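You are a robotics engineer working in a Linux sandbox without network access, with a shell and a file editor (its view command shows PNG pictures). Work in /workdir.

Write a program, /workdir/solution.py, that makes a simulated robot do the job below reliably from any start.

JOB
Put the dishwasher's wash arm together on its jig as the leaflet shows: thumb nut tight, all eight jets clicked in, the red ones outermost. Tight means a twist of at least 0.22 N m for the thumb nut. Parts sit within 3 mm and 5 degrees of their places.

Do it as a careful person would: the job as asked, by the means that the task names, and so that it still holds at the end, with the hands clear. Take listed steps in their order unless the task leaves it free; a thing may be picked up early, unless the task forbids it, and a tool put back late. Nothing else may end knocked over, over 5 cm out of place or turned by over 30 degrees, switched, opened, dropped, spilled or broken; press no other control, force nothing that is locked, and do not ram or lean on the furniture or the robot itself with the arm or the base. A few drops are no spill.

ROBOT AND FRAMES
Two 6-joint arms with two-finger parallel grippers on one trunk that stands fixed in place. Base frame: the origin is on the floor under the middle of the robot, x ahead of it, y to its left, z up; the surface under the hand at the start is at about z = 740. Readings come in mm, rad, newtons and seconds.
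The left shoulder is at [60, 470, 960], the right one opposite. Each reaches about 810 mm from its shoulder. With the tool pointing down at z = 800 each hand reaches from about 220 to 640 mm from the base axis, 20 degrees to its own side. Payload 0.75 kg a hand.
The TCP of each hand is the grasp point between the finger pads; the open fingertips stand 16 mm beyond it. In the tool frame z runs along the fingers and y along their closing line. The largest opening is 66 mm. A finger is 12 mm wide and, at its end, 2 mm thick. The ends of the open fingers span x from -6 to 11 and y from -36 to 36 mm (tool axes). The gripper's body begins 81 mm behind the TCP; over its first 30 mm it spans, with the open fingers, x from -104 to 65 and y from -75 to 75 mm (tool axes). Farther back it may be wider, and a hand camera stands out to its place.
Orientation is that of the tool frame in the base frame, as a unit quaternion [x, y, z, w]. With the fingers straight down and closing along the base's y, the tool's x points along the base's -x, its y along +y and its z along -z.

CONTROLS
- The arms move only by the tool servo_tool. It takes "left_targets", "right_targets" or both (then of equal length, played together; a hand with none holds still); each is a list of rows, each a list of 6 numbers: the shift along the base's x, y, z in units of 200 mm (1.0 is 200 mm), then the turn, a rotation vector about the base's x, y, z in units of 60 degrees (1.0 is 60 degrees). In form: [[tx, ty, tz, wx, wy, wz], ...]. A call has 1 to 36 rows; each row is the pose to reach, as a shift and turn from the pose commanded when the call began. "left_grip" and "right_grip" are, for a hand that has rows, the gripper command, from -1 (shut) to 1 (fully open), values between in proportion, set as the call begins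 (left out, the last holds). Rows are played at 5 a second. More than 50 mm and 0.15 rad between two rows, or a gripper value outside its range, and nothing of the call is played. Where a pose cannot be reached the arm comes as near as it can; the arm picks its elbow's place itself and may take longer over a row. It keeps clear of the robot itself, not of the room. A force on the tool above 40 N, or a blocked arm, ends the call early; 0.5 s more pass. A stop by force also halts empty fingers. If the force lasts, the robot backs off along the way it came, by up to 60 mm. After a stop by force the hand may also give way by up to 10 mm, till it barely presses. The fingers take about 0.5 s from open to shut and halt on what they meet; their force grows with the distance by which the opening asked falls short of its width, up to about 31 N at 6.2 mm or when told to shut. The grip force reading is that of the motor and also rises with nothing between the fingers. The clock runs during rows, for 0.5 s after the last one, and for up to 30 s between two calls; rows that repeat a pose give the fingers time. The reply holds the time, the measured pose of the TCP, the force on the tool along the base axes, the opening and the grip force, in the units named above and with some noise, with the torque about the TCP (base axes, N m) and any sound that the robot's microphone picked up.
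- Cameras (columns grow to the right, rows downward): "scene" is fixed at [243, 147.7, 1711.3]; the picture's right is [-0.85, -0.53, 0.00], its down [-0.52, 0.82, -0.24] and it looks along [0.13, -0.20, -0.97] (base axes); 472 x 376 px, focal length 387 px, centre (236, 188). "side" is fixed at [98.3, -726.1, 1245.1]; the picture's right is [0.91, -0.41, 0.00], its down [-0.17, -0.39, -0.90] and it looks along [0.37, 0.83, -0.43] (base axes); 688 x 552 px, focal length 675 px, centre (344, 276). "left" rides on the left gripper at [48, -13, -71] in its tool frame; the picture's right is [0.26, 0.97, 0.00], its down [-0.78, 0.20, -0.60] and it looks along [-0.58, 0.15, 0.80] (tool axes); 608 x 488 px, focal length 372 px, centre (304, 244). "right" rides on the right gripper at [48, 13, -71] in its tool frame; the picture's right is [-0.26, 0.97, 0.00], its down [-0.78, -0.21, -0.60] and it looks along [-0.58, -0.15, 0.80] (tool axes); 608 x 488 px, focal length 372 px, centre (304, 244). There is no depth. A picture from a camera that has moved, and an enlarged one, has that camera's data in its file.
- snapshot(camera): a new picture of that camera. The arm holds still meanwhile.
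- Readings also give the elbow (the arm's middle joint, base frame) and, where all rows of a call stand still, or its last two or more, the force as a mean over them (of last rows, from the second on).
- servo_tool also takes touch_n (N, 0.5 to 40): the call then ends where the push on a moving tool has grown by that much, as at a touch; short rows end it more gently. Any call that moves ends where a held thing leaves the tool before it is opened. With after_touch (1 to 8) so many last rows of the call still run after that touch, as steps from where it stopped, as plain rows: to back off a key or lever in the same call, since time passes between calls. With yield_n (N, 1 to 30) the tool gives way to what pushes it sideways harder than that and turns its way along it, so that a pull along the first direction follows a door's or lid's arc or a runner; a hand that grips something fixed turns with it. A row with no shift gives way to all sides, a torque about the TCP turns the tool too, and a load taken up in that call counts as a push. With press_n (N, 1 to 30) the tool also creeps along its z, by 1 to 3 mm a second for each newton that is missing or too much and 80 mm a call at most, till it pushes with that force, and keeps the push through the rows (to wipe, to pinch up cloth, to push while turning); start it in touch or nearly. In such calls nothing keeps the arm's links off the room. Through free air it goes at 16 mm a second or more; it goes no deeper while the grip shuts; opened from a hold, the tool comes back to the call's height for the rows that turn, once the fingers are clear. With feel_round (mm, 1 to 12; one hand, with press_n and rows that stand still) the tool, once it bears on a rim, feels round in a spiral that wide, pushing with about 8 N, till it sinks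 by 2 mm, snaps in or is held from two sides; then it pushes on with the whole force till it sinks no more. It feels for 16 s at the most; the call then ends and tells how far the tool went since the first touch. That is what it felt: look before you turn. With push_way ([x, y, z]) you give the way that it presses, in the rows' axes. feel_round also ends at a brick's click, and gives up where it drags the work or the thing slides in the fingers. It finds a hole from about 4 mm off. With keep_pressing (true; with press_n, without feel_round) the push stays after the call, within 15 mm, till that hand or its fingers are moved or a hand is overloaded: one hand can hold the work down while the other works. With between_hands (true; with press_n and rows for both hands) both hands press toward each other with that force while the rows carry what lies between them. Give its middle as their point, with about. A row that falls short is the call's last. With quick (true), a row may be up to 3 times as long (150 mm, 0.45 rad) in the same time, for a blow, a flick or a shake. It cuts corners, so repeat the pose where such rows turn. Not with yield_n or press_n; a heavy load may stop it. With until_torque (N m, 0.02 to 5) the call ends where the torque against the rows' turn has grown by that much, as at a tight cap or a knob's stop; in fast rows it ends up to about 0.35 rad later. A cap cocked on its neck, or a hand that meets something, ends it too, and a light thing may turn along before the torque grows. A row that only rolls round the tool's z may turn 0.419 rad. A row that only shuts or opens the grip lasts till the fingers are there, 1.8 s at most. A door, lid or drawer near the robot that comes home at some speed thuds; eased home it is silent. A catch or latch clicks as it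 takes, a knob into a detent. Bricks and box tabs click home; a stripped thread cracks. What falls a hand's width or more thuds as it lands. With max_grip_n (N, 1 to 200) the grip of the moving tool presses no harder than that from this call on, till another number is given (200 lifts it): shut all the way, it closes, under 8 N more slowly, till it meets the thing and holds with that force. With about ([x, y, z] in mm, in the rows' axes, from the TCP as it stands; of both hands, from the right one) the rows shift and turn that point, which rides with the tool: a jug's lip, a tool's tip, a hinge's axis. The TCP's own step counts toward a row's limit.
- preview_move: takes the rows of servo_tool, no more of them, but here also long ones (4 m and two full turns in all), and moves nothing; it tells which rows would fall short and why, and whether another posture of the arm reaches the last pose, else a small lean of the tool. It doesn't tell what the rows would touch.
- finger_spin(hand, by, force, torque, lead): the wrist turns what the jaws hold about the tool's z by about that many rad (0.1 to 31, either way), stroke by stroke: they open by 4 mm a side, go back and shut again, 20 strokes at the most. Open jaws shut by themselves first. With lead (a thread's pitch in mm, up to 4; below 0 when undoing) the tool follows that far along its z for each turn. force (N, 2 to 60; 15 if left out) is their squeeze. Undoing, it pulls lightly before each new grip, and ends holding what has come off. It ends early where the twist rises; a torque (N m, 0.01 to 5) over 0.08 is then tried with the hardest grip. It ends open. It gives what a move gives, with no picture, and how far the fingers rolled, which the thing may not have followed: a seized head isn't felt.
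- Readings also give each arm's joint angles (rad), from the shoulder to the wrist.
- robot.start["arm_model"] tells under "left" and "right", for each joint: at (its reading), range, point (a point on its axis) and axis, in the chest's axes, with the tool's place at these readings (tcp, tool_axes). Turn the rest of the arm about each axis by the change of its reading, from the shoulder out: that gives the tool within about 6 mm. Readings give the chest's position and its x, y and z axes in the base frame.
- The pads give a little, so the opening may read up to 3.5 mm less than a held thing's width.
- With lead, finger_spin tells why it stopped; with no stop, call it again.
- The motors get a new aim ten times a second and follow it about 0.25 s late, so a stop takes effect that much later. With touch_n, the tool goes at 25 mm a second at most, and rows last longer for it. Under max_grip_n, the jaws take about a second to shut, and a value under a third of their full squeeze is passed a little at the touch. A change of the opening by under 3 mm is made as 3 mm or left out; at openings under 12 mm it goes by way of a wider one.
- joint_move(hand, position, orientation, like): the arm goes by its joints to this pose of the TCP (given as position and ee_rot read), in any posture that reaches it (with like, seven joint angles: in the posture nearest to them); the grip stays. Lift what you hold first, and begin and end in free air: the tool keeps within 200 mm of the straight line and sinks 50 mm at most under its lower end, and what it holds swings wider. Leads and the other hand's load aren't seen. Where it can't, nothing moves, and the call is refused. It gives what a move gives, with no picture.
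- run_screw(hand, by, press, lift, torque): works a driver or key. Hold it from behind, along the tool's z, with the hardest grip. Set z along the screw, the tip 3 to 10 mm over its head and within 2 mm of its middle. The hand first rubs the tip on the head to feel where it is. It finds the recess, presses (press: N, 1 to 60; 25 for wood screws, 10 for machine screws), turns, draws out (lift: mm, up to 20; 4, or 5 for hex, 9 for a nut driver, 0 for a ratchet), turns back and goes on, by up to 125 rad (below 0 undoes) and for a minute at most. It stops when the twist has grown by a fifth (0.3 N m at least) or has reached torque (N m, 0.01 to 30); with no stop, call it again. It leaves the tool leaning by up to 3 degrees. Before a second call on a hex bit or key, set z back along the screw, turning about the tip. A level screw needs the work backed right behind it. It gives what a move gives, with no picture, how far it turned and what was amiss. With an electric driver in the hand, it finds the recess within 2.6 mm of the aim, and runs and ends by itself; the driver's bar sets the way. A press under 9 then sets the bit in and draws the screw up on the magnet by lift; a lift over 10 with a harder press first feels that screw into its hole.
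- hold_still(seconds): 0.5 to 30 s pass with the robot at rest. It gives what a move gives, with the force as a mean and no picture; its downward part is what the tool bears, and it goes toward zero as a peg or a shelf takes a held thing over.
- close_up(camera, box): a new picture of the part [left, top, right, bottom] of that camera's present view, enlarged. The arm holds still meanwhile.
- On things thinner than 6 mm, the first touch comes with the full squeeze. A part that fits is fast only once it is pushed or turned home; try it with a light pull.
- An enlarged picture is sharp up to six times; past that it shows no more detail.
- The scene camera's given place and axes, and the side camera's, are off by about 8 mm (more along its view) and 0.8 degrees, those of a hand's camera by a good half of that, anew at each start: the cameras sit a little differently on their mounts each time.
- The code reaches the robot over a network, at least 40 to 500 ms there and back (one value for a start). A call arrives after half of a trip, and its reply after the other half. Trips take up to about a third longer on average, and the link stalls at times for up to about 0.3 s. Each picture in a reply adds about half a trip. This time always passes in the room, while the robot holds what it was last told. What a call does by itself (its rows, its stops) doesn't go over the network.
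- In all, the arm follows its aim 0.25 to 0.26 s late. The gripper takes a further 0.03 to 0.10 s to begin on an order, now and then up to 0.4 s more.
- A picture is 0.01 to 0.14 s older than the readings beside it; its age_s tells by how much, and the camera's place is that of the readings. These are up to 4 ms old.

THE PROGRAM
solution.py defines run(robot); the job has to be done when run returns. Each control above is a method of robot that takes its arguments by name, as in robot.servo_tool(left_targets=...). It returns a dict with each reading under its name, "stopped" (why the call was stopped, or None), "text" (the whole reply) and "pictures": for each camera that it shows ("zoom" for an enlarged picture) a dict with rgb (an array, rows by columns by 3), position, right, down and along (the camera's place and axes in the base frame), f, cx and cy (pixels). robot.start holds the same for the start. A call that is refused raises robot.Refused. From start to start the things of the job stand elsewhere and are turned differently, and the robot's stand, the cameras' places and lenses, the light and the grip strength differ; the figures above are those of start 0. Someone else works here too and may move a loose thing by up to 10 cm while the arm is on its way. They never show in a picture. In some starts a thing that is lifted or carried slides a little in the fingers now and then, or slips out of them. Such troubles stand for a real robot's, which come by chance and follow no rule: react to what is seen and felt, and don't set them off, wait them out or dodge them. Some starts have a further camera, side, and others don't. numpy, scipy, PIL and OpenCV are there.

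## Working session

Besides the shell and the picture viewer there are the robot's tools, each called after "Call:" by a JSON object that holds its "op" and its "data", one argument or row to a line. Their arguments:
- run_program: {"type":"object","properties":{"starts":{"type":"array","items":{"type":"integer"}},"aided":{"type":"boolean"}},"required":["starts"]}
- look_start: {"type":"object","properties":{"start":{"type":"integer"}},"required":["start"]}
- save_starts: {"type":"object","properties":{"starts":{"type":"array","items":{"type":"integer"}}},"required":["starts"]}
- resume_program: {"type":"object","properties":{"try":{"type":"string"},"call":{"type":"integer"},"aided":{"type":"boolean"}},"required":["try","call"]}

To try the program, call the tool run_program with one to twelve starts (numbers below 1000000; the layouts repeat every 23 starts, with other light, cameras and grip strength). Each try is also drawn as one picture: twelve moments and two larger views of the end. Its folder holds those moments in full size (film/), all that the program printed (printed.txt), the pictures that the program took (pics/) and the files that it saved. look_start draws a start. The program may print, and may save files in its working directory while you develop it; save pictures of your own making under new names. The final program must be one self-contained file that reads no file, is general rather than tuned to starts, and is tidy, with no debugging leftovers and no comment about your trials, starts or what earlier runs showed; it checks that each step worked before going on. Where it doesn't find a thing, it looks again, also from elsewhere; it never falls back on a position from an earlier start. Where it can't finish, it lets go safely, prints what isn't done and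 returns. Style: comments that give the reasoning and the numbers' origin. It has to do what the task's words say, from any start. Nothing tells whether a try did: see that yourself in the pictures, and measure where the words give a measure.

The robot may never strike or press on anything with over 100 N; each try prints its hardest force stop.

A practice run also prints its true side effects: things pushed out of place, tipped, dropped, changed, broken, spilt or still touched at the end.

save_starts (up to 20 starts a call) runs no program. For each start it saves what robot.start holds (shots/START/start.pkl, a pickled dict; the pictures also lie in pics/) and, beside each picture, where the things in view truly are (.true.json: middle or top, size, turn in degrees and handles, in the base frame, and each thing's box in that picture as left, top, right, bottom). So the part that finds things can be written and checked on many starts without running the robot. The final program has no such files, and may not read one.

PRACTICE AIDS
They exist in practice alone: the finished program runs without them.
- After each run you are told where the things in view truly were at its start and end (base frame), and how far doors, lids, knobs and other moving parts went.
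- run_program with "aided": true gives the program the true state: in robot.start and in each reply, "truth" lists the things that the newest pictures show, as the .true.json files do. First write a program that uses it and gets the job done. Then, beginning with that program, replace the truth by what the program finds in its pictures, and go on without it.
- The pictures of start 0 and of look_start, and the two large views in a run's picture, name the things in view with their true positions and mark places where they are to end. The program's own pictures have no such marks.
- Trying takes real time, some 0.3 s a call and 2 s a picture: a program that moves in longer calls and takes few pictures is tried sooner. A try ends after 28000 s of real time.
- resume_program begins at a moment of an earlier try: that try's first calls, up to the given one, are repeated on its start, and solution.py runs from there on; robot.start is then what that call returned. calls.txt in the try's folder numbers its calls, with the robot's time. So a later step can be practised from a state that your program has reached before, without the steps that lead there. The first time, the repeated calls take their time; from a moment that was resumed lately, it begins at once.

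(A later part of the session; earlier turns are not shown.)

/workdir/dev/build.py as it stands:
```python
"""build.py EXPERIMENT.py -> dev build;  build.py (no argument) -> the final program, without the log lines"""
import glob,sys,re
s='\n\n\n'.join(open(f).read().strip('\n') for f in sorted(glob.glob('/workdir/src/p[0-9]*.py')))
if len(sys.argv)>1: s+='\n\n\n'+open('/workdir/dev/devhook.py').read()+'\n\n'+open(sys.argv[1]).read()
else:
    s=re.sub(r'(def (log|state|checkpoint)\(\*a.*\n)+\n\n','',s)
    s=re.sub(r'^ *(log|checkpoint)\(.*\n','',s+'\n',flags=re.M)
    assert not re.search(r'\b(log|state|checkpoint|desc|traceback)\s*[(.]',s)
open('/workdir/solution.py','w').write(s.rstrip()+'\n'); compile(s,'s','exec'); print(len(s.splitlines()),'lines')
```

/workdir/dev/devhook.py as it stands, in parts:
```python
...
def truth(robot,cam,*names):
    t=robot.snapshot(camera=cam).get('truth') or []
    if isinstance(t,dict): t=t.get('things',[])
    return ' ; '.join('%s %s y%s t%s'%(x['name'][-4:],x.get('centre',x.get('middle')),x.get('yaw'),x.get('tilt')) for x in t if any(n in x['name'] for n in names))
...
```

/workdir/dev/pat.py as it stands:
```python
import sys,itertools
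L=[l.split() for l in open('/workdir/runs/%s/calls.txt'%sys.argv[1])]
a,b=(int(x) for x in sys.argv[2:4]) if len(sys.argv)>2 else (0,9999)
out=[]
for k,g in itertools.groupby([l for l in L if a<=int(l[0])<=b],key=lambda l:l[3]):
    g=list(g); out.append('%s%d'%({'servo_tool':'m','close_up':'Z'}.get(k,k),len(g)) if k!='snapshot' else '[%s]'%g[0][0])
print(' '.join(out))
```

Call:
{"op": "resume_program", "data": {
  "try": "054_start20",
  "call": 763,
  "aided": true
}}

```text
start 20: the program ran to its end; ended at 1129 s after 2 calls; force stops 0; side effects: arm tube is still touched; arm jet3 is still touched; picture: runs/060_start20/film.png
truly, at the start (base frame, mm): bearing bush middle [292.0, 211.0, 758.0], turned 162.0 degrees; wash arm middle [524.0, 60.0, 755.0], turned -89.0 degrees; thrust ring middle [428.0, 131.0, 747.0], turned 99.0 degrees; thumb nut middle [459.0, -252.0, 750.0], turned 47.0 degrees; blue jet middle [393.0, -186.0, 750.0], turned 118.0 degrees; blue jet middle [418.0, 219.0, 748.0], turned -31.0 degrees; blue jet middle [344.0, -66.0, 750.0], turned 94.0 degrees; red jet middle [373.0, -254.0, 750.0], turned -11.0 degrees; blue jet middle [329.0, -140.0, 750.0], turned 121.0 degrees; blue jet middle [614.0, -60.0, 750.0], turned -75.0 degrees; blue jet middle [297.0, -278.0, 750.0], turned 121.0 degrees; red jet middle [589.0, 22.0, 750.0], turned -123.0 degrees; jet drainer middle [345.0, 60.0, 749.0], turned -90.0 degrees; scrap tray middle [385.0, 300.0, 756.0], turned -90.0 degrees; knurled nut middle [475.0, 445.0, 890.0], turned -90.0 degrees; wash arm leaflet middle [779.0, -52.0, 873.0], turned -101.0 degrees
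truly, at the end (base frame, mm): bearing bush middle [470.0, -60.0, 788.0], turned -125.0 degrees; wash arm middle [470.0, -59.0, 793.0], turned -90.0 degrees; thrust ring middle [470.0, -60.0, 813.0], turned 145.0 degrees; thumb nut middle [470.0, -60.0, 828.0], turned -18.0 degrees; blue jet middle [470.0, -13.0, 802.0], turned 168.0 degrees; blue jet middle [470.0, 59.0, 802.0], turned 10.0 degrees; blue jet middle [470.0, -105.0, 803.0], turned -91.0 degrees; red jet middle [469.0, -214.0, 802.0], turned -92.0 degrees; blue jet middle [470.0, 23.0, 802.0], turned -164.0 degrees; blue jet middle [469.0, -141.0, 802.0], turned -158.0 degrees; blue jet middle [469.0, -177.0, 802.0], turned 152.0 degrees; red jet middle [470.0, 95.0, 802.0], turned 123.0 degrees; jet drainer middle [345.0, 60.0, 749.0], turned -90.0 degrees; wash arm leaflet middle [779.0, -52.0, 873.0], turned -101.0 degrees
clock: 1128.7
left_position: [81.3, 201.9, 1095.6]
left_ee_rot: [0.696, 0.718, -0.001, -0.008]
left_wrist_force: [0.3, -0.7, 0.2]
left_moment: [0.04, -0.01, 0.02]
left_finger_gap: 25.5
left_grasp_force: 0.0
left_joint angles: [1.482, -0.284, 0.0, 1.752, 0.012, 1.686, -0.056]
left_elbow: [57.9, 497.0, 1264.9]
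right_position: [482.8, -237.3, 818.8]
right_ee_rot: [0.705, 0.589, 0.293, -0.265]
right_wrist_force: [4.4, 4.1, 15.5]
right_moment: [0.32, -0.01, -0.06]
right_finger_gap: 15.4
right_grasp_force: 31.0
right_joint angles: [0.218, 0.572, 0.0, 1.84, 1.196, 0.82, 1.061]
right_elbow: [268.2, -424.1, 1180.0]
right joints allow a turn about the tool's z of: [1.92, -4.014]
chest position: [-0.2, 0.1, 960.0]
chest axes: [[1.0, 0.0, 0.0002], [0.0, 1.0, -0.0002], [-0.0002, 0.0002, 1.0]]
 jet [469.0, -214.0, 802.0] y-92.0 t1 ;  jet [470.0, 95.0, 802.0] y123.0 t0
 jet [469.0, -214.0, 802.0] y-92.0 t0 ;  jet [470.0, 95.0, 802.0] y123.0 t0
```

```bash
cd /workdir; cat runs/060*/printed.txt
```

```text
clock: 1128.7
left_position: [81.3, 201.9, 1095.6]
left_ee_rot: [0.696, 0.718, -0.001, -0.008]
left_wrist_force: [0.3, -0.7, 0.2]
left_moment: [0.04, -0.01, 0.02]
left_finger_gap: 25.5
left_grasp_force: 0.0
left_joint angles: [1.482, -0.284, 0.0, 1.752, 0.012, 1.686, -0.056]
left_elbow: [57.9, 497.0, 1264.9]
right_position: [482.8, -237.3, 818.8]
right_ee_rot: [0.705, 0.589, 0.293, -0.265]
right_wrist_force: [4.4, 4.1, 15.5]
right_moment: [0.32, -0.01, -0.06]
right_finger_gap: 15.4
right_grasp_force: 31.0
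right_joint angles: [0.218, 0.572, 0.0, 1.84, 1.196, 0.82, 1.061]
right_elbow: [268.2, -424.1, 1180.0]
right joints allow a turn about the tool's z of: [1.92, -4.014]
chest position: [-0.2, 0.1, 960.0]
chest axes: [[1.0, 0.0, 0.0002], [0.0, 1.0, -0.0002], [-0.0002, 0.0002, 1.0]]
 jet [469.0, -214.0, 802.0] y-92.0 t1 ;  jet [470.0, 95.0, 802.0] y123.0 t0
 jet [469.0, -214.0, 802.0] y-92.0 t0 ;  jet [470.0, 95.0, 802.0] y123.0 t0
```

```bash
cd /workdir && cat > dev/e41.py <<'E'
def run(robot):
    print([l for l in robot.start['text'].splitlines() if l.startswith(('clock','right_pos','right_wrist','right_finger','heard','right_mom'))])
    print(truth(robot,'right','red jet'))
E
python dev/build.py dev/e41.py
```

```text
2422 lines
```

Call:
{"op": "resume_program", "data": {
  "try": "054_start20",
  "call": 764,
  "aided": true
}}

```text
start 20: the program ran to its end; ended at 1130 s after 1 calls; force stops 0; side effects: arm tube is still touched; arm jet3 is still touched; picture: runs/061_start20/film.png
truly, at the start (base frame, mm): bearing bush middle [292.0, 211.0, 758.0], turned 162.0 degrees; wash arm middle [524.0, 60.0, 755.0], turned -89.0 degrees; thrust ring middle [428.0, 131.0, 747.0], turned 99.0 degrees; thumb nut middle [459.0, -252.0, 750.0], turned 47.0 degrees; blue jet middle [393.0, -186.0, 750.0], turned 118.0 degrees; blue jet middle [418.0, 219.0, 748.0], turned -31.0 degrees; blue jet middle [344.0, -66.0, 750.0], turned 94.0 degrees; red jet middle [373.0, -254.0, 750.0], turned -11.0 degrees; blue jet middle [329.0, -140.0, 750.0], turned 121.0 degrees; blue jet middle [614.0, -60.0, 750.0], turned -75.0 degrees; blue jet middle [297.0, -278.0, 750.0], turned 121.0 degrees; red jet middle [589.0, 22.0, 750.0], turned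 -123.0 degrees; jet drainer middle [345.0, 60.0, 749.0], turned -90.0 degrees; scrap tray middle [385.0, 300.0, 756.0], turned -90.0 degrees; knurled nut middle [475.0, 445.0, 890.0], turned -90.0 degrees; wash arm leaflet middle [779.0, -52.0, 873.0], turned -101.0 degrees
truly, at the end (base frame, mm): bearing bush middle [470.0, -60.0, 788.0], turned -125.0 degrees; wash arm middle [470.0, -59.0, 793.0], turned -90.0 degrees; thrust ring middle [470.0, -60.0, 813.0], turned 145.0 degrees; thumb nut middle [470.0, -60.0, 828.0], turned -18.0 degrees; blue jet middle [470.0, -13.0, 802.0], turned 168.0 degrees; blue jet middle [470.0, 59.0, 802.0], turned 10.0 degrees; blue jet middle [470.0, -105.0, 803.0], turned -91.0 degrees; red jet middle [469.0, -214.0, 802.0], turned -92.0 degrees; blue jet middle [470.0, 23.0, 802.0], turned -164.0 degrees; blue jet middle [469.0, -141.0, 802.0], turned -158.0 degrees; blue jet middle [469.0, -177.0, 802.0], turned 152.0 degrees; red jet middle [470.0, 95.0, 802.0], turned 123.0 degrees; jet drainer middle [345.0, 60.0, 749.0], turned -90.0 degrees; wash arm leaflet middle [779.0, -52.0, 873.0], turned -101.0 degrees
['clock: 1129.4', 'right_position: [482.9, -237.2, 818.1]', 'right_wrist_force: [2.8, 2.2, 20.4]', 'right_moment: [0.28, 0.15, 0.02]', 'right_finger_gap: 15.3', 'heard: snap']
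 jet [469.0, -214.0, 802.0] y-92.0 t1 ;  jet [470.0, 95.0, 802.0] y123.0 t0
```

```bash
cd /workdir; cat runs/061*/printed.txt
```

```text
['clock: 1129.4', 'right_position: [482.9, -237.2, 818.1]', 'right_wrist_force: [2.8, 2.2, 20.4]', 'right_moment: [0.28, 0.15, 0.02]', 'right_finger_gap: 15.3', 'heard: snap']
 jet [469.0, -214.0, 802.0] y-92.0 t1 ;  jet [470.0, 95.0, 802.0] y123.0 t0
```

Call:
{"op": "resume_program", "data": {
  "try": "054_start20",
  "call": 766,
  "aided": true
}}

```text
start 20: the program ran to its end; ended at 1131 s after 1 calls; force stops 0; side effects: arm tube is still touched; arm jet3 is still touched; picture: runs/062_start20/film.png
truly, at the start (base frame, mm): bearing bush middle [292.0, 211.0, 758.0], turned 162.0 degrees; wash arm middle [524.0, 60.0, 755.0], turned -89.0 degrees; thrust ring middle [428.0, 131.0, 747.0], turned 99.0 degrees; thumb nut middle [459.0, -252.0, 750.0], turned 47.0 degrees; blue jet middle [393.0, -186.0, 750.0], turned 118.0 degrees; blue jet middle [418.0, 219.0, 748.0], turned -31.0 degrees; blue jet middle [344.0, -66.0, 750.0], turned 94.0 degrees; red jet middle [373.0, -254.0, 750.0], turned -11.0 degrees; blue jet middle [329.0, -140.0, 750.0], turned 121.0 degrees; blue jet middle [614.0, -60.0, 750.0], turned -75.0 degrees; blue jet middle [297.0, -278.0, 750.0], turned 121.0 degrees; red jet middle [589.0, 22.0, 750.0], turned -123.0 degrees; jet drainer middle [345.0, 60.0, 749.0], turned -90.0 degrees; scrap tray middle [385.0, 300.0, 756.0], turned -90.0 degrees; knurled nut middle [475.0, 445.0, 890.0], turned -90.0 degrees; wash arm leaflet middle [779.0, -52.0, 873.0], turned -101.0 degrees
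truly, at the end (base frame, mm): bearing bush middle [470.0, -60.0, 788.0], turned -125.0 degrees; wash arm middle [470.0, -59.0, 793.0], turned -90.0 degrees; thrust ring middle [470.0, -60.0, 813.0], turned 145.0 degrees; thumb nut middle [470.0, -60.0, 828.0], turned -18.0 degrees; blue jet middle [470.0, -13.0, 802.0], turned 168.0 degrees; blue jet middle [470.0, 59.0, 802.0], turned 10.0 degrees; blue jet middle [470.0, -105.0, 803.0], turned -91.0 degrees; red jet middle [469.0, -213.0, 802.0], turned -92.0 degrees; blue jet middle [470.0, 23.0, 802.0], turned -164.0 degrees; blue jet middle [469.0, -141.0, 802.0], turned -158.0 degrees; blue jet middle [469.0, -177.0, 802.0], turned 152.0 degrees; red jet middle [470.0, 95.0, 802.0], turned 123.0 degrees; jet drainer middle [345.0, 60.0, 749.0], turned -90.0 degrees; wash arm leaflet middle [779.0, -52.0, 873.0], turned -101.0 degrees
['clock: 1131.0', 'right_position: [482.7, -236.9, 818.7]', 'right_wrist_force: [-0.6, -4.1, 5.8]', 'right_moment: [-0.11, 0.08, 0.07]', 'right_finger_gap: 15.3']
 jet [469.0, -213.0, 802.0] y-92.0 t0 ;  jet [470.0, 95.0, 802.0] y123.0 t0
```

Call:
{"op": "resume_program", "data": {
  "try": "054_start20",
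  "call": 767,
  "aided": true
}}

```text
start 20: the program ran to its end; ended at 1132 s after 1 calls; force stops 0; side effects: arm jet3 is still touched; picture: runs/063_start20/film.png
truly, at the start (base frame, mm): bearing bush middle [292.0, 211.0, 758.0], turned 162.0 degrees; wash arm middle [524.0, 60.0, 755.0], turned -89.0 degrees; thrust ring middle [428.0, 131.0, 747.0], turned 99.0 degrees; thumb nut middle [459.0, -252.0, 750.0], turned 47.0 degrees; blue jet middle [393.0, -186.0, 750.0], turned 118.0 degrees; blue jet middle [418.0, 219.0, 748.0], turned -31.0 degrees; blue jet middle [344.0, -66.0, 750.0], turned 94.0 degrees; red jet middle [373.0, -254.0, 750.0], turned -11.0 degrees; blue jet middle [329.0, -140.0, 750.0], turned 121.0 degrees; blue jet middle [614.0, -60.0, 750.0], turned -75.0 degrees; blue jet middle [297.0, -278.0, 750.0], turned 121.0 degrees; red jet middle [589.0, 22.0, 750.0], turned -123.0 degrees; jet drainer middle [345.0, 60.0, 749.0], turned -90.0 degrees; scrap tray middle [385.0, 300.0, 756.0], turned -90.0 degrees; knurled nut middle [475.0, 445.0, 890.0], turned -90.0 degrees; wash arm leaflet middle [779.0, -52.0, 873.0], turned -101.0 degrees
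truly, at the end (base frame, mm): bearing bush middle [470.0, -60.0, 788.0], turned -125.0 degrees; wash arm middle [470.0, -59.0, 793.0], turned -90.0 degrees; thrust ring middle [470.0, -60.0, 813.0], turned 145.0 degrees; thumb nut middle [470.0, -60.0, 828.0], turned -18.0 degrees; blue jet middle [470.0, -13.0, 802.0], turned 168.0 degrees; blue jet middle [470.0, 59.0, 802.0], turned 10.0 degrees; blue jet middle [470.0, -105.0, 803.0], turned -91.0 degrees; red jet middle [469.0, -213.0, 803.0], turned -92.0 degrees; blue jet middle [470.0, 23.0, 802.0], turned -164.0 degrees; blue jet middle [469.0, -141.0, 802.0], turned -158.0 degrees; blue jet middle [469.0, -177.0, 802.0], turned 152.0 degrees; red jet middle [470.0, 95.0, 802.0], turned 123.0 degrees; jet drainer middle [345.0, 60.0, 749.0], turned -90.0 degrees; wash arm leaflet middle [779.0, -52.0, 873.0], turned -101.0 degrees
['clock: 1131.8', 'right_position: [483.1, -236.8, 819.6]', 'right_wrist_force: [-1.4, -0.9, 1.1]', 'right_moment: [-0.01, -0.01, -0.06]', 'right_finger_gap: 15.4', 'heard: pop']
 jet [469.0, -213.0, 803.0] y-92.0 t1 ;  jet [470.0, 95.0, 802.0] y123.0 t0
```

Call:
{"op": "resume_program", "data": {
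  "try": "054_start20",
  "call": 769,
  "aided": true
}}

```text
start 20: the program ran to its end; ended at 1135 s after 1 calls; force stops 0; side effects: none; picture: runs/064_start20/film.png
truly, at the start (base frame, mm): bearing bush middle [292.0, 211.0, 758.0], turned 162.0 degrees; wash arm middle [524.0, 60.0, 755.0], turned -89.0 degrees; thrust ring middle [428.0, 131.0, 747.0], turned 99.0 degrees; thumb nut middle [459.0, -252.0, 750.0], turned 47.0 degrees; blue jet middle [393.0, -186.0, 750.0], turned 118.0 degrees; blue jet middle [418.0, 219.0, 748.0], turned -31.0 degrees; blue jet middle [344.0, -66.0, 750.0], turned 94.0 degrees; red jet middle [373.0, -254.0, 750.0], turned -11.0 degrees; blue jet middle [329.0, -140.0, 750.0], turned 121.0 degrees; blue jet middle [614.0, -60.0, 750.0], turned -75.0 degrees; blue jet middle [297.0, -278.0, 750.0], turned 121.0 degrees; red jet middle [589.0, 22.0, 750.0], turned -123.0 degrees; jet drainer middle [345.0, 60.0, 749.0], turned -90.0 degrees; scrap tray middle [385.0, 300.0, 756.0], turned -90.0 degrees; knurled nut middle [475.0, 445.0, 890.0], turned -90.0 degrees; wash arm leaflet middle [779.0, -52.0, 873.0], turned -101.0 degrees
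truly, at the end (base frame, mm): bearing bush middle [470.0, -60.0, 788.0], turned -125.0 degrees; wash arm middle [470.0, -59.0, 793.0], turned -90.0 degrees; thrust ring middle [470.0, -60.0, 813.0], turned 145.0 degrees; thumb nut middle [470.0, -60.0, 828.0], turned -18.0 degrees; blue jet middle [470.0, -13.0, 802.0], turned 168.0 degrees; blue jet middle [470.0, 59.0, 802.0], turned 10.0 degrees; blue jet middle [470.0, -105.0, 803.0], turned -91.0 degrees; red jet middle [469.0, -213.0, 803.0], turned -92.0 degrees; blue jet middle [470.0, 23.0, 802.0], turned -164.0 degrees; blue jet middle [469.0, -141.0, 802.0], turned -158.0 degrees; blue jet middle [469.0, -177.0, 802.0], turned 152.0 degrees; red jet middle [470.0, 95.0, 802.0], turned 123.0 degrees; jet drainer middle [345.0, 60.0, 749.0], turned -90.0 degrees; wash arm leaflet middle [779.0, -52.0, 873.0], turned -101.0 degrees
['clock: 1134.8', 'right_position: [483.3, -236.6, 820.0]', 'right_wrist_force: [-1.0, 0.5, 0.1]', 'right_moment: [-0.05, -0.04, -0.09]', 'right_finger_gap: 26.5']
 jet [469.0, -213.0, 803.0] y-92.0 t0 ;  jet [470.0, 95.0, 802.0] y123.0 t0
```

Call:
{"op": "resume_program", "data": {
  "try": "054_start20",
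  "call": 770,
  "aided": true
}}

```text
start 20: the program ran to its end; ended at 1137 s after 1 calls; force stops 0; side effects: none; picture: runs/065_start20/film.png
truly, at the start (base frame, mm): bearing bush middle [292.0, 211.0, 758.0], turned 162.0 degrees; wash arm middle [524.0, 60.0, 755.0], turned -89.0 degrees; thrust ring middle [428.0, 131.0, 747.0], turned 99.0 degrees; thumb nut middle [459.0, -252.0, 750.0], turned 47.0 degrees; blue jet middle [393.0, -186.0, 750.0], turned 118.0 degrees; blue jet middle [418.0, 219.0, 748.0], turned -31.0 degrees; blue jet middle [344.0, -66.0, 750.0], turned 94.0 degrees; red jet middle [373.0, -254.0, 750.0], turned -11.0 degrees; blue jet middle [329.0, -140.0, 750.0], turned 121.0 degrees; blue jet middle [614.0, -60.0, 750.0], turned -75.0 degrees; blue jet middle [297.0, -278.0, 750.0], turned 121.0 degrees; red jet middle [589.0, 22.0, 750.0], turned -123.0 degrees; jet drainer middle [345.0, 60.0, 749.0], turned -90.0 degrees; scrap tray middle [385.0, 300.0, 756.0], turned -90.0 degrees; knurled nut middle [475.0, 445.0, 890.0], turned -90.0 degrees; wash arm leaflet middle [779.0, -52.0, 873.0], turned -101.0 degrees
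truly, at the end (base frame, mm): bearing bush middle [470.0, -60.0, 788.0], turned -125.0 degrees; wash arm middle [470.0, -59.0, 793.0], turned -90.0 degrees; thrust ring middle [470.0, -60.0, 813.0], turned 145.0 degrees; thumb nut middle [470.0, -60.0, 828.0], turned -18.0 degrees; blue jet middle [470.0, -13.0, 802.0], turned 168.0 degrees; blue jet middle [470.0, 59.0, 802.0], turned 10.0 degrees; blue jet middle [470.0, -105.0, 803.0], turned -91.0 degrees; red jet middle [469.0, -213.0, 803.0], turned -92.0 degrees; blue jet middle [470.0, 23.0, 802.0], turned -164.0 degrees; blue jet middle [469.0, -141.0, 802.0], turned -158.0 degrees; blue jet middle [469.0, -177.0, 802.0], turned 152.0 degrees; red jet middle [470.0, 95.0, 802.0], turned 123.0 degrees; jet drainer middle [345.0, 60.0, 749.0], turned -90.0 degrees; wash arm leaflet middle [779.0, -52.0, 873.0], turned -101.0 degrees
['clock: 1136.7', 'right_position: [488.6, -236.4, 854.2]', 'right_wrist_force: [0.7, -0.8, -2.1]', 'right_moment: [-0.01, -0.04, -0.08]', 'right_finger_gap: 26.5']
 jet [469.0, -213.0, 803.0] y-92.0 t0 ;  jet [470.0, 95.0, 802.0] y123.0 t0
```

```bash
cd /workdir; for r in runs/06[2-5]*; do echo $r; cat $r/printed.txt; done
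```

```text
runs/062_start20
['clock: 1131.0', 'right_position: [482.7, -236.9, 818.7]', 'right_wrist_force: [-0.6, -4.1, 5.8]', 'right_moment: [-0.11, 0.08, 0.07]', 'right_finger_gap: 15.3']
 jet [469.0, -213.0, 802.0] y-92.0 t0 ;  jet [470.0, 95.0, 802.0] y123.0 t0
runs/063_start20
['clock: 1131.8', 'right_position: [483.1, -236.8, 819.6]', 'right_wrist_force: [-1.4, -0.9, 1.1]', 'right_moment: [-0.01, -0.01, -0.06]', 'right_finger_gap: 15.4', 'heard: pop']
 jet [469.0, -213.0, 803.0] y-92.0 t1 ;  jet [470.0, 95.0, 802.0] y123.0 t0
runs/064_start20
['clock: 1134.8', 'right_position: [483.3, -236.6, 820.0]', 'right_wrist_force: [-1.0, 0.5, 0.1]', 'right_moment: [-0.05, -0.04, -0.09]', 'right_finger_gap: 26.5']
 jet [469.0, -213.0, 803.0] y-92.0 t0 ;  jet [470.0, 95.0, 802.0] y123.0 t0
runs/065_start20
['clock: 1136.7', 'right_position: [488.6, -236.4, 854.2]', 'right_wrist_force: [0.7, -0.8, -2.1]', 'right_moment: [-0.01, -0.04, -0.08]', 'right_finger_gap: 26.5']
 jet [469.0, -213.0, 803.0] y-92.0 t0 ;  jet [470.0, 95.0, 802.0] y123.0 t0
```

```bash
cd /workdir; cat runs/*/log.txt | grep -o "heard: [^|]*" | sort | uniq -c | sort -rn | head -20; grep -l "pop" runs/*/log.txt; grep -B6 -A6 "heard.*pop" runs/*/log.txt | cut -c1-200 | head -120
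```

```text
    458 heard: snap
     15 heard: thud
      6 heard: thud 
      2 heard: thud, thud
      1 heard: snap 
      1 heard: pop 
runs/019_start0/log.txt
runs/019_start0/log.txt- 221  push off [ 1.1   1.88 -1.49] tilt 1.4 F [-14.2 -13.6  21.8] M [0.2  0.13 0.16] lead [ -6.  46.  26.  33. -30. -40.]
runs/019_start0/log.txt- 223  push off [ 1.04  1.88 -1.9 ] tilt 1.5 F [-14.8 -15.5  23.5] M [0.18 0.21 0.19] lead [ -5.  50.  25.  35. -34. -42.]
runs/019_start0/log.txt- 225  push off [ 1.01  1.84 -2.12] tilt 1.6 F [-16.2 -15.2  25.6] M [0.17 0.2  0.23] lead [ -4.  55.  24.  35. -37. -44.]
runs/019_start0/log.txt- 227  push off [ 1.1   2.   -2.37] tilt 1.9 F [-17.8 -17.5  27.6] M [0.16 0.3  0.25] lead [ -4.  60.  23.  34. -38. -42.]
runs/019_start0/log.txt- 232     TEXT servo_tool stops so far: 1, the hardest at 41 N | stopped in row 1 (right hand): the force on the tool passed its limit at 41 N (the readings are from after the s
runs/019_start0/log.txt- 232  TROUBLE click in a blue jet the right arm was stopped: stopped in row 1 (right hand): the force on the tool passed its limit at 41 N (the readings are from after the stop
runs/019_start0/log.txt: 239     TEXT servo_tool heard: pop | stops so far: 1, the hardest at 41 N
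runs/019_start0/log.txt- 244     TEXT servo_tool stops so far: 1, the hardest at 41 N
runs/019_start0/log.txt- 245 #028 look right unsure 0.011 score 0.73 [ 0.14 -0.03 -0.32  0.11  0.   -0.08]
runs/019_start0/log.txt- 245 #029 held blue jet [0.79] [ 0.32  0.01 -1.67 -0.91  2.23 -0.83]
runs/019_start0/log.txt- 246     TEXT servo_tool stops so far: 1, the hardest at 41 N
runs/019_start0/log.txt- 247     TEXT servo_tool stops so far: 1, the hardest at 41 N
runs/019_start0/log.txt- 248     TEXT servo_tool stops so far: 1, the hardest at 41 N
```

```bash
cd /workdir && cat src/p1_base.py | head -60; cat src/p6_bench.py
```

```text
"""Puts the dishwasher's wash arm together on its jig.

The leaflet's order: bearing bush (flange down), wash arm (boss up), thrust ring, thumb nut (boss down, tight),
six blue jets, and the two red ones in the outermost holes.

The fits leave about a millimetre, while the arms' readings are off by several millimetres and degrees. So the
scene camera makes a map of the bench, and each picture from a hand's camera is fitted to that map to learn where
the hand truly is. A planner picks the arm, the hold and the lean for each part, and lays a part out anew where it
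can't be taken well. Each step is checked by eye, touch or ear; after a mishap the bench is mapped again.
"""
import copy
import itertools

import cv2
import numpy as np
from scipy.spatial import ConvexHull
from scipy.spatial.transform import Rotation

X_AXIS, Y_AXIS, UP = np.eye(3)
DEG = np.pi / 180


def log(*a, **k): pass
def state(*a, **k): pass
def checkpoint(*a, **k): pass


# ---------------------------------------------------------------- poses (4 x 4 matrices, mm)

def unit(v):
    return np.asarray(v, float) / (np.linalg.norm(v) + 1e-12)


def turn(vector):
    """Rotation matrix of a rotation vector."""
    return cv2.Rodrigues(np.array(vector, float).reshape(3))[0]


def turn_of(R):
    """Rotation vector of a rotation matrix."""
    return Rotation.from_matrix(R).as_rotvec()


def angle_between(a, b):
    return float(np.arccos(np.clip(unit(a) @ unit(b), -1, 1)))


def heading(angle):
    return np.array([np.cos(angle), np.sin(angle), 0.0])


def pose(p=(0, 0, 0), R=None):
    T = np.eye(4)
    T[:3, 3] = p
    if R is not None:
        T[:3, :3] = R
    return T


def inverse(T):
# ---------------------------------------------------------------- the map of the bench

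class Bench:
    """Where everything is. The first survey sets the frame; the arms are calibrated against it."""

    def __init__(self, robot):
        self.robot, self.things, self.scene_camera, self.area = robot, [], None, AREA
        self.failures = []                 # tool poses at which something went wrong
        self.doubted = []                  # places at which a thing seemed to be missing

    def all(self, *kinds, fitted=None):
        return [t for t in self.things if t.kind in kinds and fitted in (None, t.fitted)]

    def one(self, kind):
        if not self.all(kind):
            raise Trouble(f"the {kind} isn't in sight")
        return self.all(kind)[0]

    def missing(self):
        """The kinds of which the map has too few."""
        return [kind for kind in [*SEARCHES, *JETS] if len(self.all(kind)) < JETS.get(kind, 1)]

    def doubt(self, thing):
        """Whether this is the first time that the thing seems to be missing from that place."""
        self.doubted.append(thing.p)
        return all(np.linalg.norm(p - thing.p) > 5 for p in self.doubted[:-1])

    def freedom(self, thing, shift):
        """Likely errors of a thing's place in the map, for fit; None for what can't have moved."""
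        if thing.kind == "jig":
            return None
        if thing.kind in JETS and not thing.fitted:
            return jet_freedom(thing, shift)
        if thing.kind in JETS:
            return loose(0.2, 0, 0.01, shift)
        if thing.kind in ROUND:
            return loose(shift, shift / 30, 0.02, 0.4)
        return loose(shift, shift / 150, 0.002, 0.3)

    def survey(self, likely=()):
        """Finds all loose things anew with the scene camera. The arms have to be out of its way.

        likely lists (kind, goals, rises) to try first: up on the jig a thing shows beside its true place."""
        view = mosaic(self.robot, "scene", self.area)
        first = self.scene_camera is None
        if first:
            mat = find_mat(view)
            # Parts lie on the mat or close by; beyond it stand the leaflet and the next station.
            corners = apply(mat.T, mat.shape.corners)
            self.area = np.column_stack([corners.min(0)[:2] - [40, 40], corners.max(0)[:2] + [45, 190]])
            self.things = [mat]
        else:
            view.T = self.scene_camera
        before = self.things
        self.things = [t for t in before if t.fitted or t.kind in ("mat", "jig")]
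        self.things += filter(None, [find_patch(view, "tray", self.area + [[-60, 0], [0, 120]], 20)])
        for kind, goals, rises in likely:
            if kind == "wash arm":             # over the forks it is free to swing round the spindle
                swung = [goals[0] @ pose(rise * UP, about(2, a * DEG)) for rise in rises for a in range(-90, 90)]
                goals, rises = [best_match(view, kind, swung)], [0]
            self.things += filter(None, [self.find_in_place(view, kind, goals, rises)])
        self.search(view, before)
        if first:
            # The known sizes and the level bench correct the camera's height and tilt, and so the map's scale.
            free = {t: jet_freedom(t, 20) if t.kind in JETS else loose(20, 0.03) for t in self.things}
            fit({view: self.things}, {**free, (view,): SCENE_DOUBT})
            self.scene_camera = view.T

    def search(self, view, before=(), masks=()):
        """Adds to the map what it lacks and the view shows; before are places worth trying first."""
        for kind in SEARCHES:
            for old in [t for t in before if t.kind == kind and not self.all(kind)]:
                if fit({view: [old]}, {old: self.freedom(old, 1)}, FINE, self.things, masks)[0][old][0] > 0.7:
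                    self.things.append(old)
            if not self.all(kind):
                self.things += filter(None, [find_thing(view, kind, self.area, self.things, masks)])
        for kind, count in JETS.items():
            mask = colour_mask(view, kind)
            for old in [t for t in before if t.kind == kind and not t.fitted][:count - len(self.all(kind))]:
                # A hand's camera may have seen it better than this one can: it stays as mapped if it is still there.
                trial = old.moved(old.T)
                if (fit({view: [trial]}, {trial: loose(0.7)}, FINE, self.things)[0][trial][0] > 0.65
                        and colour_share(view, trial, mask)[0] > 0.8
                        and all(t.distance(old.p) > 4 for t in self.all(*JETS))):
                    self.things.append(old)
            self.things += find_jets(view, kind, self.area, self.things, masks)[:count - len(self.all(kind))]

    def find_in_place(self, view, kind, goals, rises, masks=()):
        """A thing of this kind that sits in one of these places, or is stuck so far over it; else None."""
        best, best_score, mask = None, 0.55, colour_mask(view, kind)
        # Stuck part way down the bush, the wash arm may lean by 3 degrees.
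        freedom = loose(0.4, 0.008, 0.025, 1.5) if kind == "wash arm" else loose(0.4, 0, 0.015, 1.5)
        for thing in (Thing(kind, shifted(goal, rise * UP)) for rise in rises for goal in goals):
            share, count = fit({view: [thing]}, {thing: freedom}, (4,) + FINE, self.things, masks)[0][thing]
            share *= min(1, colour_share(view, thing, mask, masks)[0] / 0.5)
            if count > 15 and share > best_score:
                best, best_score = thing, share
            if best_score > 0.72:
                break
        log('in place', kind, best_score, best and best.p - goals[0][:3, 3], best and angle_between(best.axis, UP) / DEG, view=view, things=[best] if best else [], masks=masks)
        return best

    def refind(self, view, jet, reach, masks):
        """The jet that the view shows within reach of where this one is mapped, and its support; else None and 0."""
        others = [t for t in self.things if t is not jet]
        found = find_jets(view, jet.kind, np.column_stack([jet.p[:2] - reach, jet.p[:2] + reach]), others, masks)
        if not found:
            return None, 0.0
        nearest = min(found, key=lambda t: np.linalg.norm(t.p - jet.p))
        return nearest, fit({view: [nearest]}, {}, FINE[-1:], others, masks)[0][nearest][0]

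    def mend(self, view, support, masks):
        """Corrects the loose jets that a hand's picture shows clearly otherwise. From afar, or half hidden,
        a jet may be taken for one that stands, or that lies the other way round."""
        for jet in self.all(*JETS, fitted=False):
            share, count = support.get(jet, (1, 0))
            if share < 0.55 and count > 20:
                seen, better = self.refind(view, jet, 20, masks)
                if better > max(share + 0.2, 0.7):
                    log('mended', jet.kind, jet.p, share, better, step_between(jet.T, seen.T)[:3], angle_between(jet.axis, seen.axis) / DEG)
                    jet.T, support[jet] = seen.T, (better, count)

    def look(self, arm, focus=None):
        """Takes a picture with the hand's camera, learns from it where the hand truly is, and, with a
        thing in focus, where that thing is. Returns the view and each thing's support in it."""
        view, q, expected = arm.view(), arm.q, arm.T
        masks, nominal = arm.masks(), view.T
        things = [t for t in self.things if t is not arm.held]
        poses, results = {t: t.T for t in things}, []
        for attempt in range(3):
            basis = np.linalg.cholesky(arm.calibration.doubt(q))
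            basis[:3] += np.cross(basis[3:].T, nominal[:3, 3] - expected[:3, 3]).T
            # How far, as an angle at the camera, the bench may be from where it is expected in the picture.
            depth = nominal[2, 3] - TABLE + 50
            unsure = np.linalg.norm(basis[3:]) + np.linalg.norm(basis[:3]) / depth
            view.T = nominal
            starts = [nominal] if unsure < 0.03 else rough_camera_poses(view, things, masks, min(2 * unsure, 0.2))
            if results and unsure > 0.1:
                # Near things alone may agree under a wrong pose: swing the best one so far round them.
                best = max(results, key=lambda r: r[0])[1]
                starts = [turned_about(best, apply(best, depth * UP), s * attempt * 0.04 * best[:3, k])
                          for s in (-1, 1) for k in range(3)]
            for view.T in starts or [nominal]:
                free = {t: self.freedom(t, 2.0 if t is focus else 0.2 if t.fitted else 0.7) for t in things}
                free = {(view,): basis, **{t: b for t, b in free.items() if b is not None}}
                support, doubts = fit({view: things}, free, FINE if unsure < 0.008 else WIDE, masks=masks)
                # The thing in focus may have been moved, which says nothing against the camera's pose.
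                share, count = np.array([s for t, s in support.items() if t is not focus or s[0] > 0.4]).T
                results.append(((share * count).sum() / (count.sum() + 20), view.T, doubts[view, ], support,
                                {t: t.T for t in things}))
                for t in things:
                    t.T = poses[t]
            score, view.T, doubt, support, seen = max(results, key=lambda r: r[0])
            log('look', arm.hand, 'unsure %.3f score %.2f' % (unsure, score), step_between(expected, view.T @ inverse(arm.mount)) * [1, 1, 1, 57, 57, 57], view=view, things=[t.moved(seen[t]) for t in things] if seen else [], masks=masks)
            if score > (0.5 if unsure < 0.1 else 0.6):
                break
            if unsure < 0.03 and sum(n for t, (_, n) in support.items() if t is not focus) < 90:
                view.T = nominal           # too little of the bench is in view to learn from
                return view, support
            arm.calibration.loosen(0.15 * (attempt + 1))
        else:
            raise Trouble(f"the {arm.hand} hand's picture doesn't match the map")
        actual = view.T @ inverse(arm.mount)
        shift = np.eye(6)
        shift[:3, 3:] = np.cross(np.eye(3), actual[:3, 3] - view.T[:3, 3]).T
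        arm.calibration.learn(q, step_between(expected, actual), shift @ doubt @ shift.T)
        if focus:
            focus.T = seen[focus]
        self.mend(view, support, masks)
        return view, support

    # --- room for the hand

    def clearance(self, T, gap, skip=(), held=None, reach=0.0, standin=None):
        """Least distance (mm) between the hand at T and everything else; its body counts 6 mm larger.

        held are further points in the tool frame, standin a further thing; up to x = reach there is room."""
        finger = FINGER_SKIN + [0, gap / 2, 0]
        parts = [finger, finger * [1, -1, 1], BODY_SKIN] + ([] if held is None else [held])
        points = apply(T, np.vstack(parts))
        extra = np.repeat([0, 0, 6, 0][:len(parts)], [len(p) for p in parts])
        height = points[:, 2] - TABLE
        (_, far), (_, left) = self.area
        # A fingertip may brush the bench. The leaflet leans back from the mat's far edge by over 15 degrees;
        # the next station's parts are under 180 mm high.
        room = np.minimum.reduce([3 * height - 2 * extra, max(far - 45, reach) + 0.27 * height - points[:, 0],
                                  np.maximum(left - 20 - points[:, 1], height - 180)])
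        least = (room - extra).min()
        low = height < 140
        points, extra = points[low], extra[low]
        for thing in [t for t in self.things if t not in skip and t.kind != "mat"] + ([standin] if standin else []):
            local = apply(inverse(thing.T), points)
            near = ((local > thing.shape.low - 25) & (local < thing.shape.high + 25)).all(1)
            if near.any():
                least = min(least, (thing.distance(points[near]) - extra[near]).min())
        return least
```

```bash
cd /workdir && cat dev/ed.py; for f in e37 e38; do echo "--- $f"; cat dev/$f.py; done; ls runs | tail -22; head -3 runs/057*/calls.txt; python dev/pat.py 054_start14 150 900 | fold -w 220; cat runs/054_start14/printed.txt
```

```text
def _p(f): return f if f.startswith('/') else '/workdir/src/'+f+('' if f.endswith('.py') else '.py')
def sub(f,a,b,n=1):
    f=_p(f); s=open(f).read(); assert s.count(a)>=1,(f,a); open(f,'w').write(s.replace(a,b) if n==0 else s.replace(a,b,n))
def between(f,a,b,new):
    f=_p(f); s=open(f).read(); i=s.index(a); j=len(s) if b is None else s.index(b,i); open(f,'w').write(s[:i]+new+s[j:])
--- e37
def run(robot):
    H=seeded(robot,'054_start14',STACK); b=H.bench
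    H.survey(); H.calibrate(H.arms[0]); H.calibrate(H.arms[1]); checkpoint('ready',H)
    old=H.twist_home; n=[0]
    def th(arm,axis):
        log('YAW before',truth(robot,arm.hand,'thumb nut')); r=old(arm,axis); log('YAW after',r,arm.reading('grasp_force'),arm.gap,truth(robot,arm.hand,'thumb nut')); n[0]+=1
        if n[0]>=3: arm.grip(48); raise Trouble('enough')
        return r
    H.twist_home=th
    try: H.tighten('thumb nut')
    except Trouble as e: log(e)
    H.withdraw(); checkpoint('end',H)
--- e38
def run(robot):
    H=restore(robot,'/workdir/runs/056_start14/cp54.pkl')[0]; b=H.bench
    for a in H.arms: a.reply=robot.start; a.parked=True; a.lead=np.zeros(6)
    nut=b.one('thumb nut'); nut.T=H.goals('thumb nut')[0]; seat=nut.p.copy()
    arm,first,angle=H.nut_stroke(nut)
    first=turned_about(first,seat,-1.0*UP)
    arm.grip(48,wait=1); H.travel(arm,shifted(first,16*UP)); b.look(arm); checkpoint('over',H)
    def yaw(): return truth(robot,arm.hand,'thumb nut')[-12:]
    def tw(): return '%.2f'%arm.reading('moment')[2]
    def rate(): return np.linalg.solve(arm.kinematics.jacobian(arm.q), np.r_[np.cross(-UP, arm.T[:3, 3] - seat), -UP])
    def take(dz=0):
        arm.grip(48,wait=2); arm.move(shifted(first,4*UP)); arm.reach(shifted(first,dz*UP),1.0); arm.grip(0,wait=3); log('TAKE',arm.gap,arm.reading('grasp_force'),tw(),yaw())
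    def loosen():
        take(); r=rate(); arm.send([arm.q+arm.lead-a*r for a in (.1,.2,.3,.35)]); log('LOOSE',tw(),yaw())
    def steps(size,n,rows=1):
        r=rate(); out=[]
        for _ in range(n):
            q=arm.q[5]; arm.send([arm.q+arm.lead+size*r]*rows); out.append('%s(%d)'%(tw(),1000*(arm.q[5]-q)))
            if arm.reading('moment')[2]>0.5: break
        log('STEPS',size,' '.join(out),yaw())
    def rest():
        out=[]
        for _ in range(4):
            q=arm.q[5]; arm.reply=b.robot.hold_still(seconds=0.5); out.append('%s(%d)'%(tw(),1000*(arm.q[5]-q)))
        log('REST',' '.join(out),yaw())
    take(); steps(.04,8); rest()
    loosen(); take(); r=rate(); arm.send([arm.q+arm.lead+a*r for a in np.arange(1,21)*.03]); log('STROKE slow',tw(),yaw()); rest()
    loosen(); take(-3); steps(.04,14); rest()
    loosen(); take(3); steps(.04,14); rest()
    arm.grip(48); log('END',yaw()); H.withdraw()
053_start120
054_start12
054_start13
054_start14
054_start15
054_start16
054_start17
054_start18
054_start19
054_start20
054_start21
054_start22
056_start14
057_start14
058_start20
059_start20
060_start20
061_start20
062_start20
063_start20
064_start20
065_start20
1 1.4 s servo_tool
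2 2.9 s servo_tool
3 7.6 s servo_tool
[150] m1 [152] m1 [154] m1 [156] m20 [177] m2 [180] m1 [182] m11 [194] m1 [196] m24 [221] m2 [224] m1 [226] m6 [233] m1 [235] m19 [255] m2 [258] m300 Z11 m2 [572] m2 [575] m2 [578] m3 [582] m2 [585] m315
While trying to tighten the thumb nut: the thumb nut doesn't get tight
While trying to tighten the thumb nut: the thumb nut doesn't get tight
While trying to tighten the thumb nut: the thumb nut doesn't get tight
While trying to tighten the thumb nut: the thumb nut doesn't get tight
The wash arm is put together.
```

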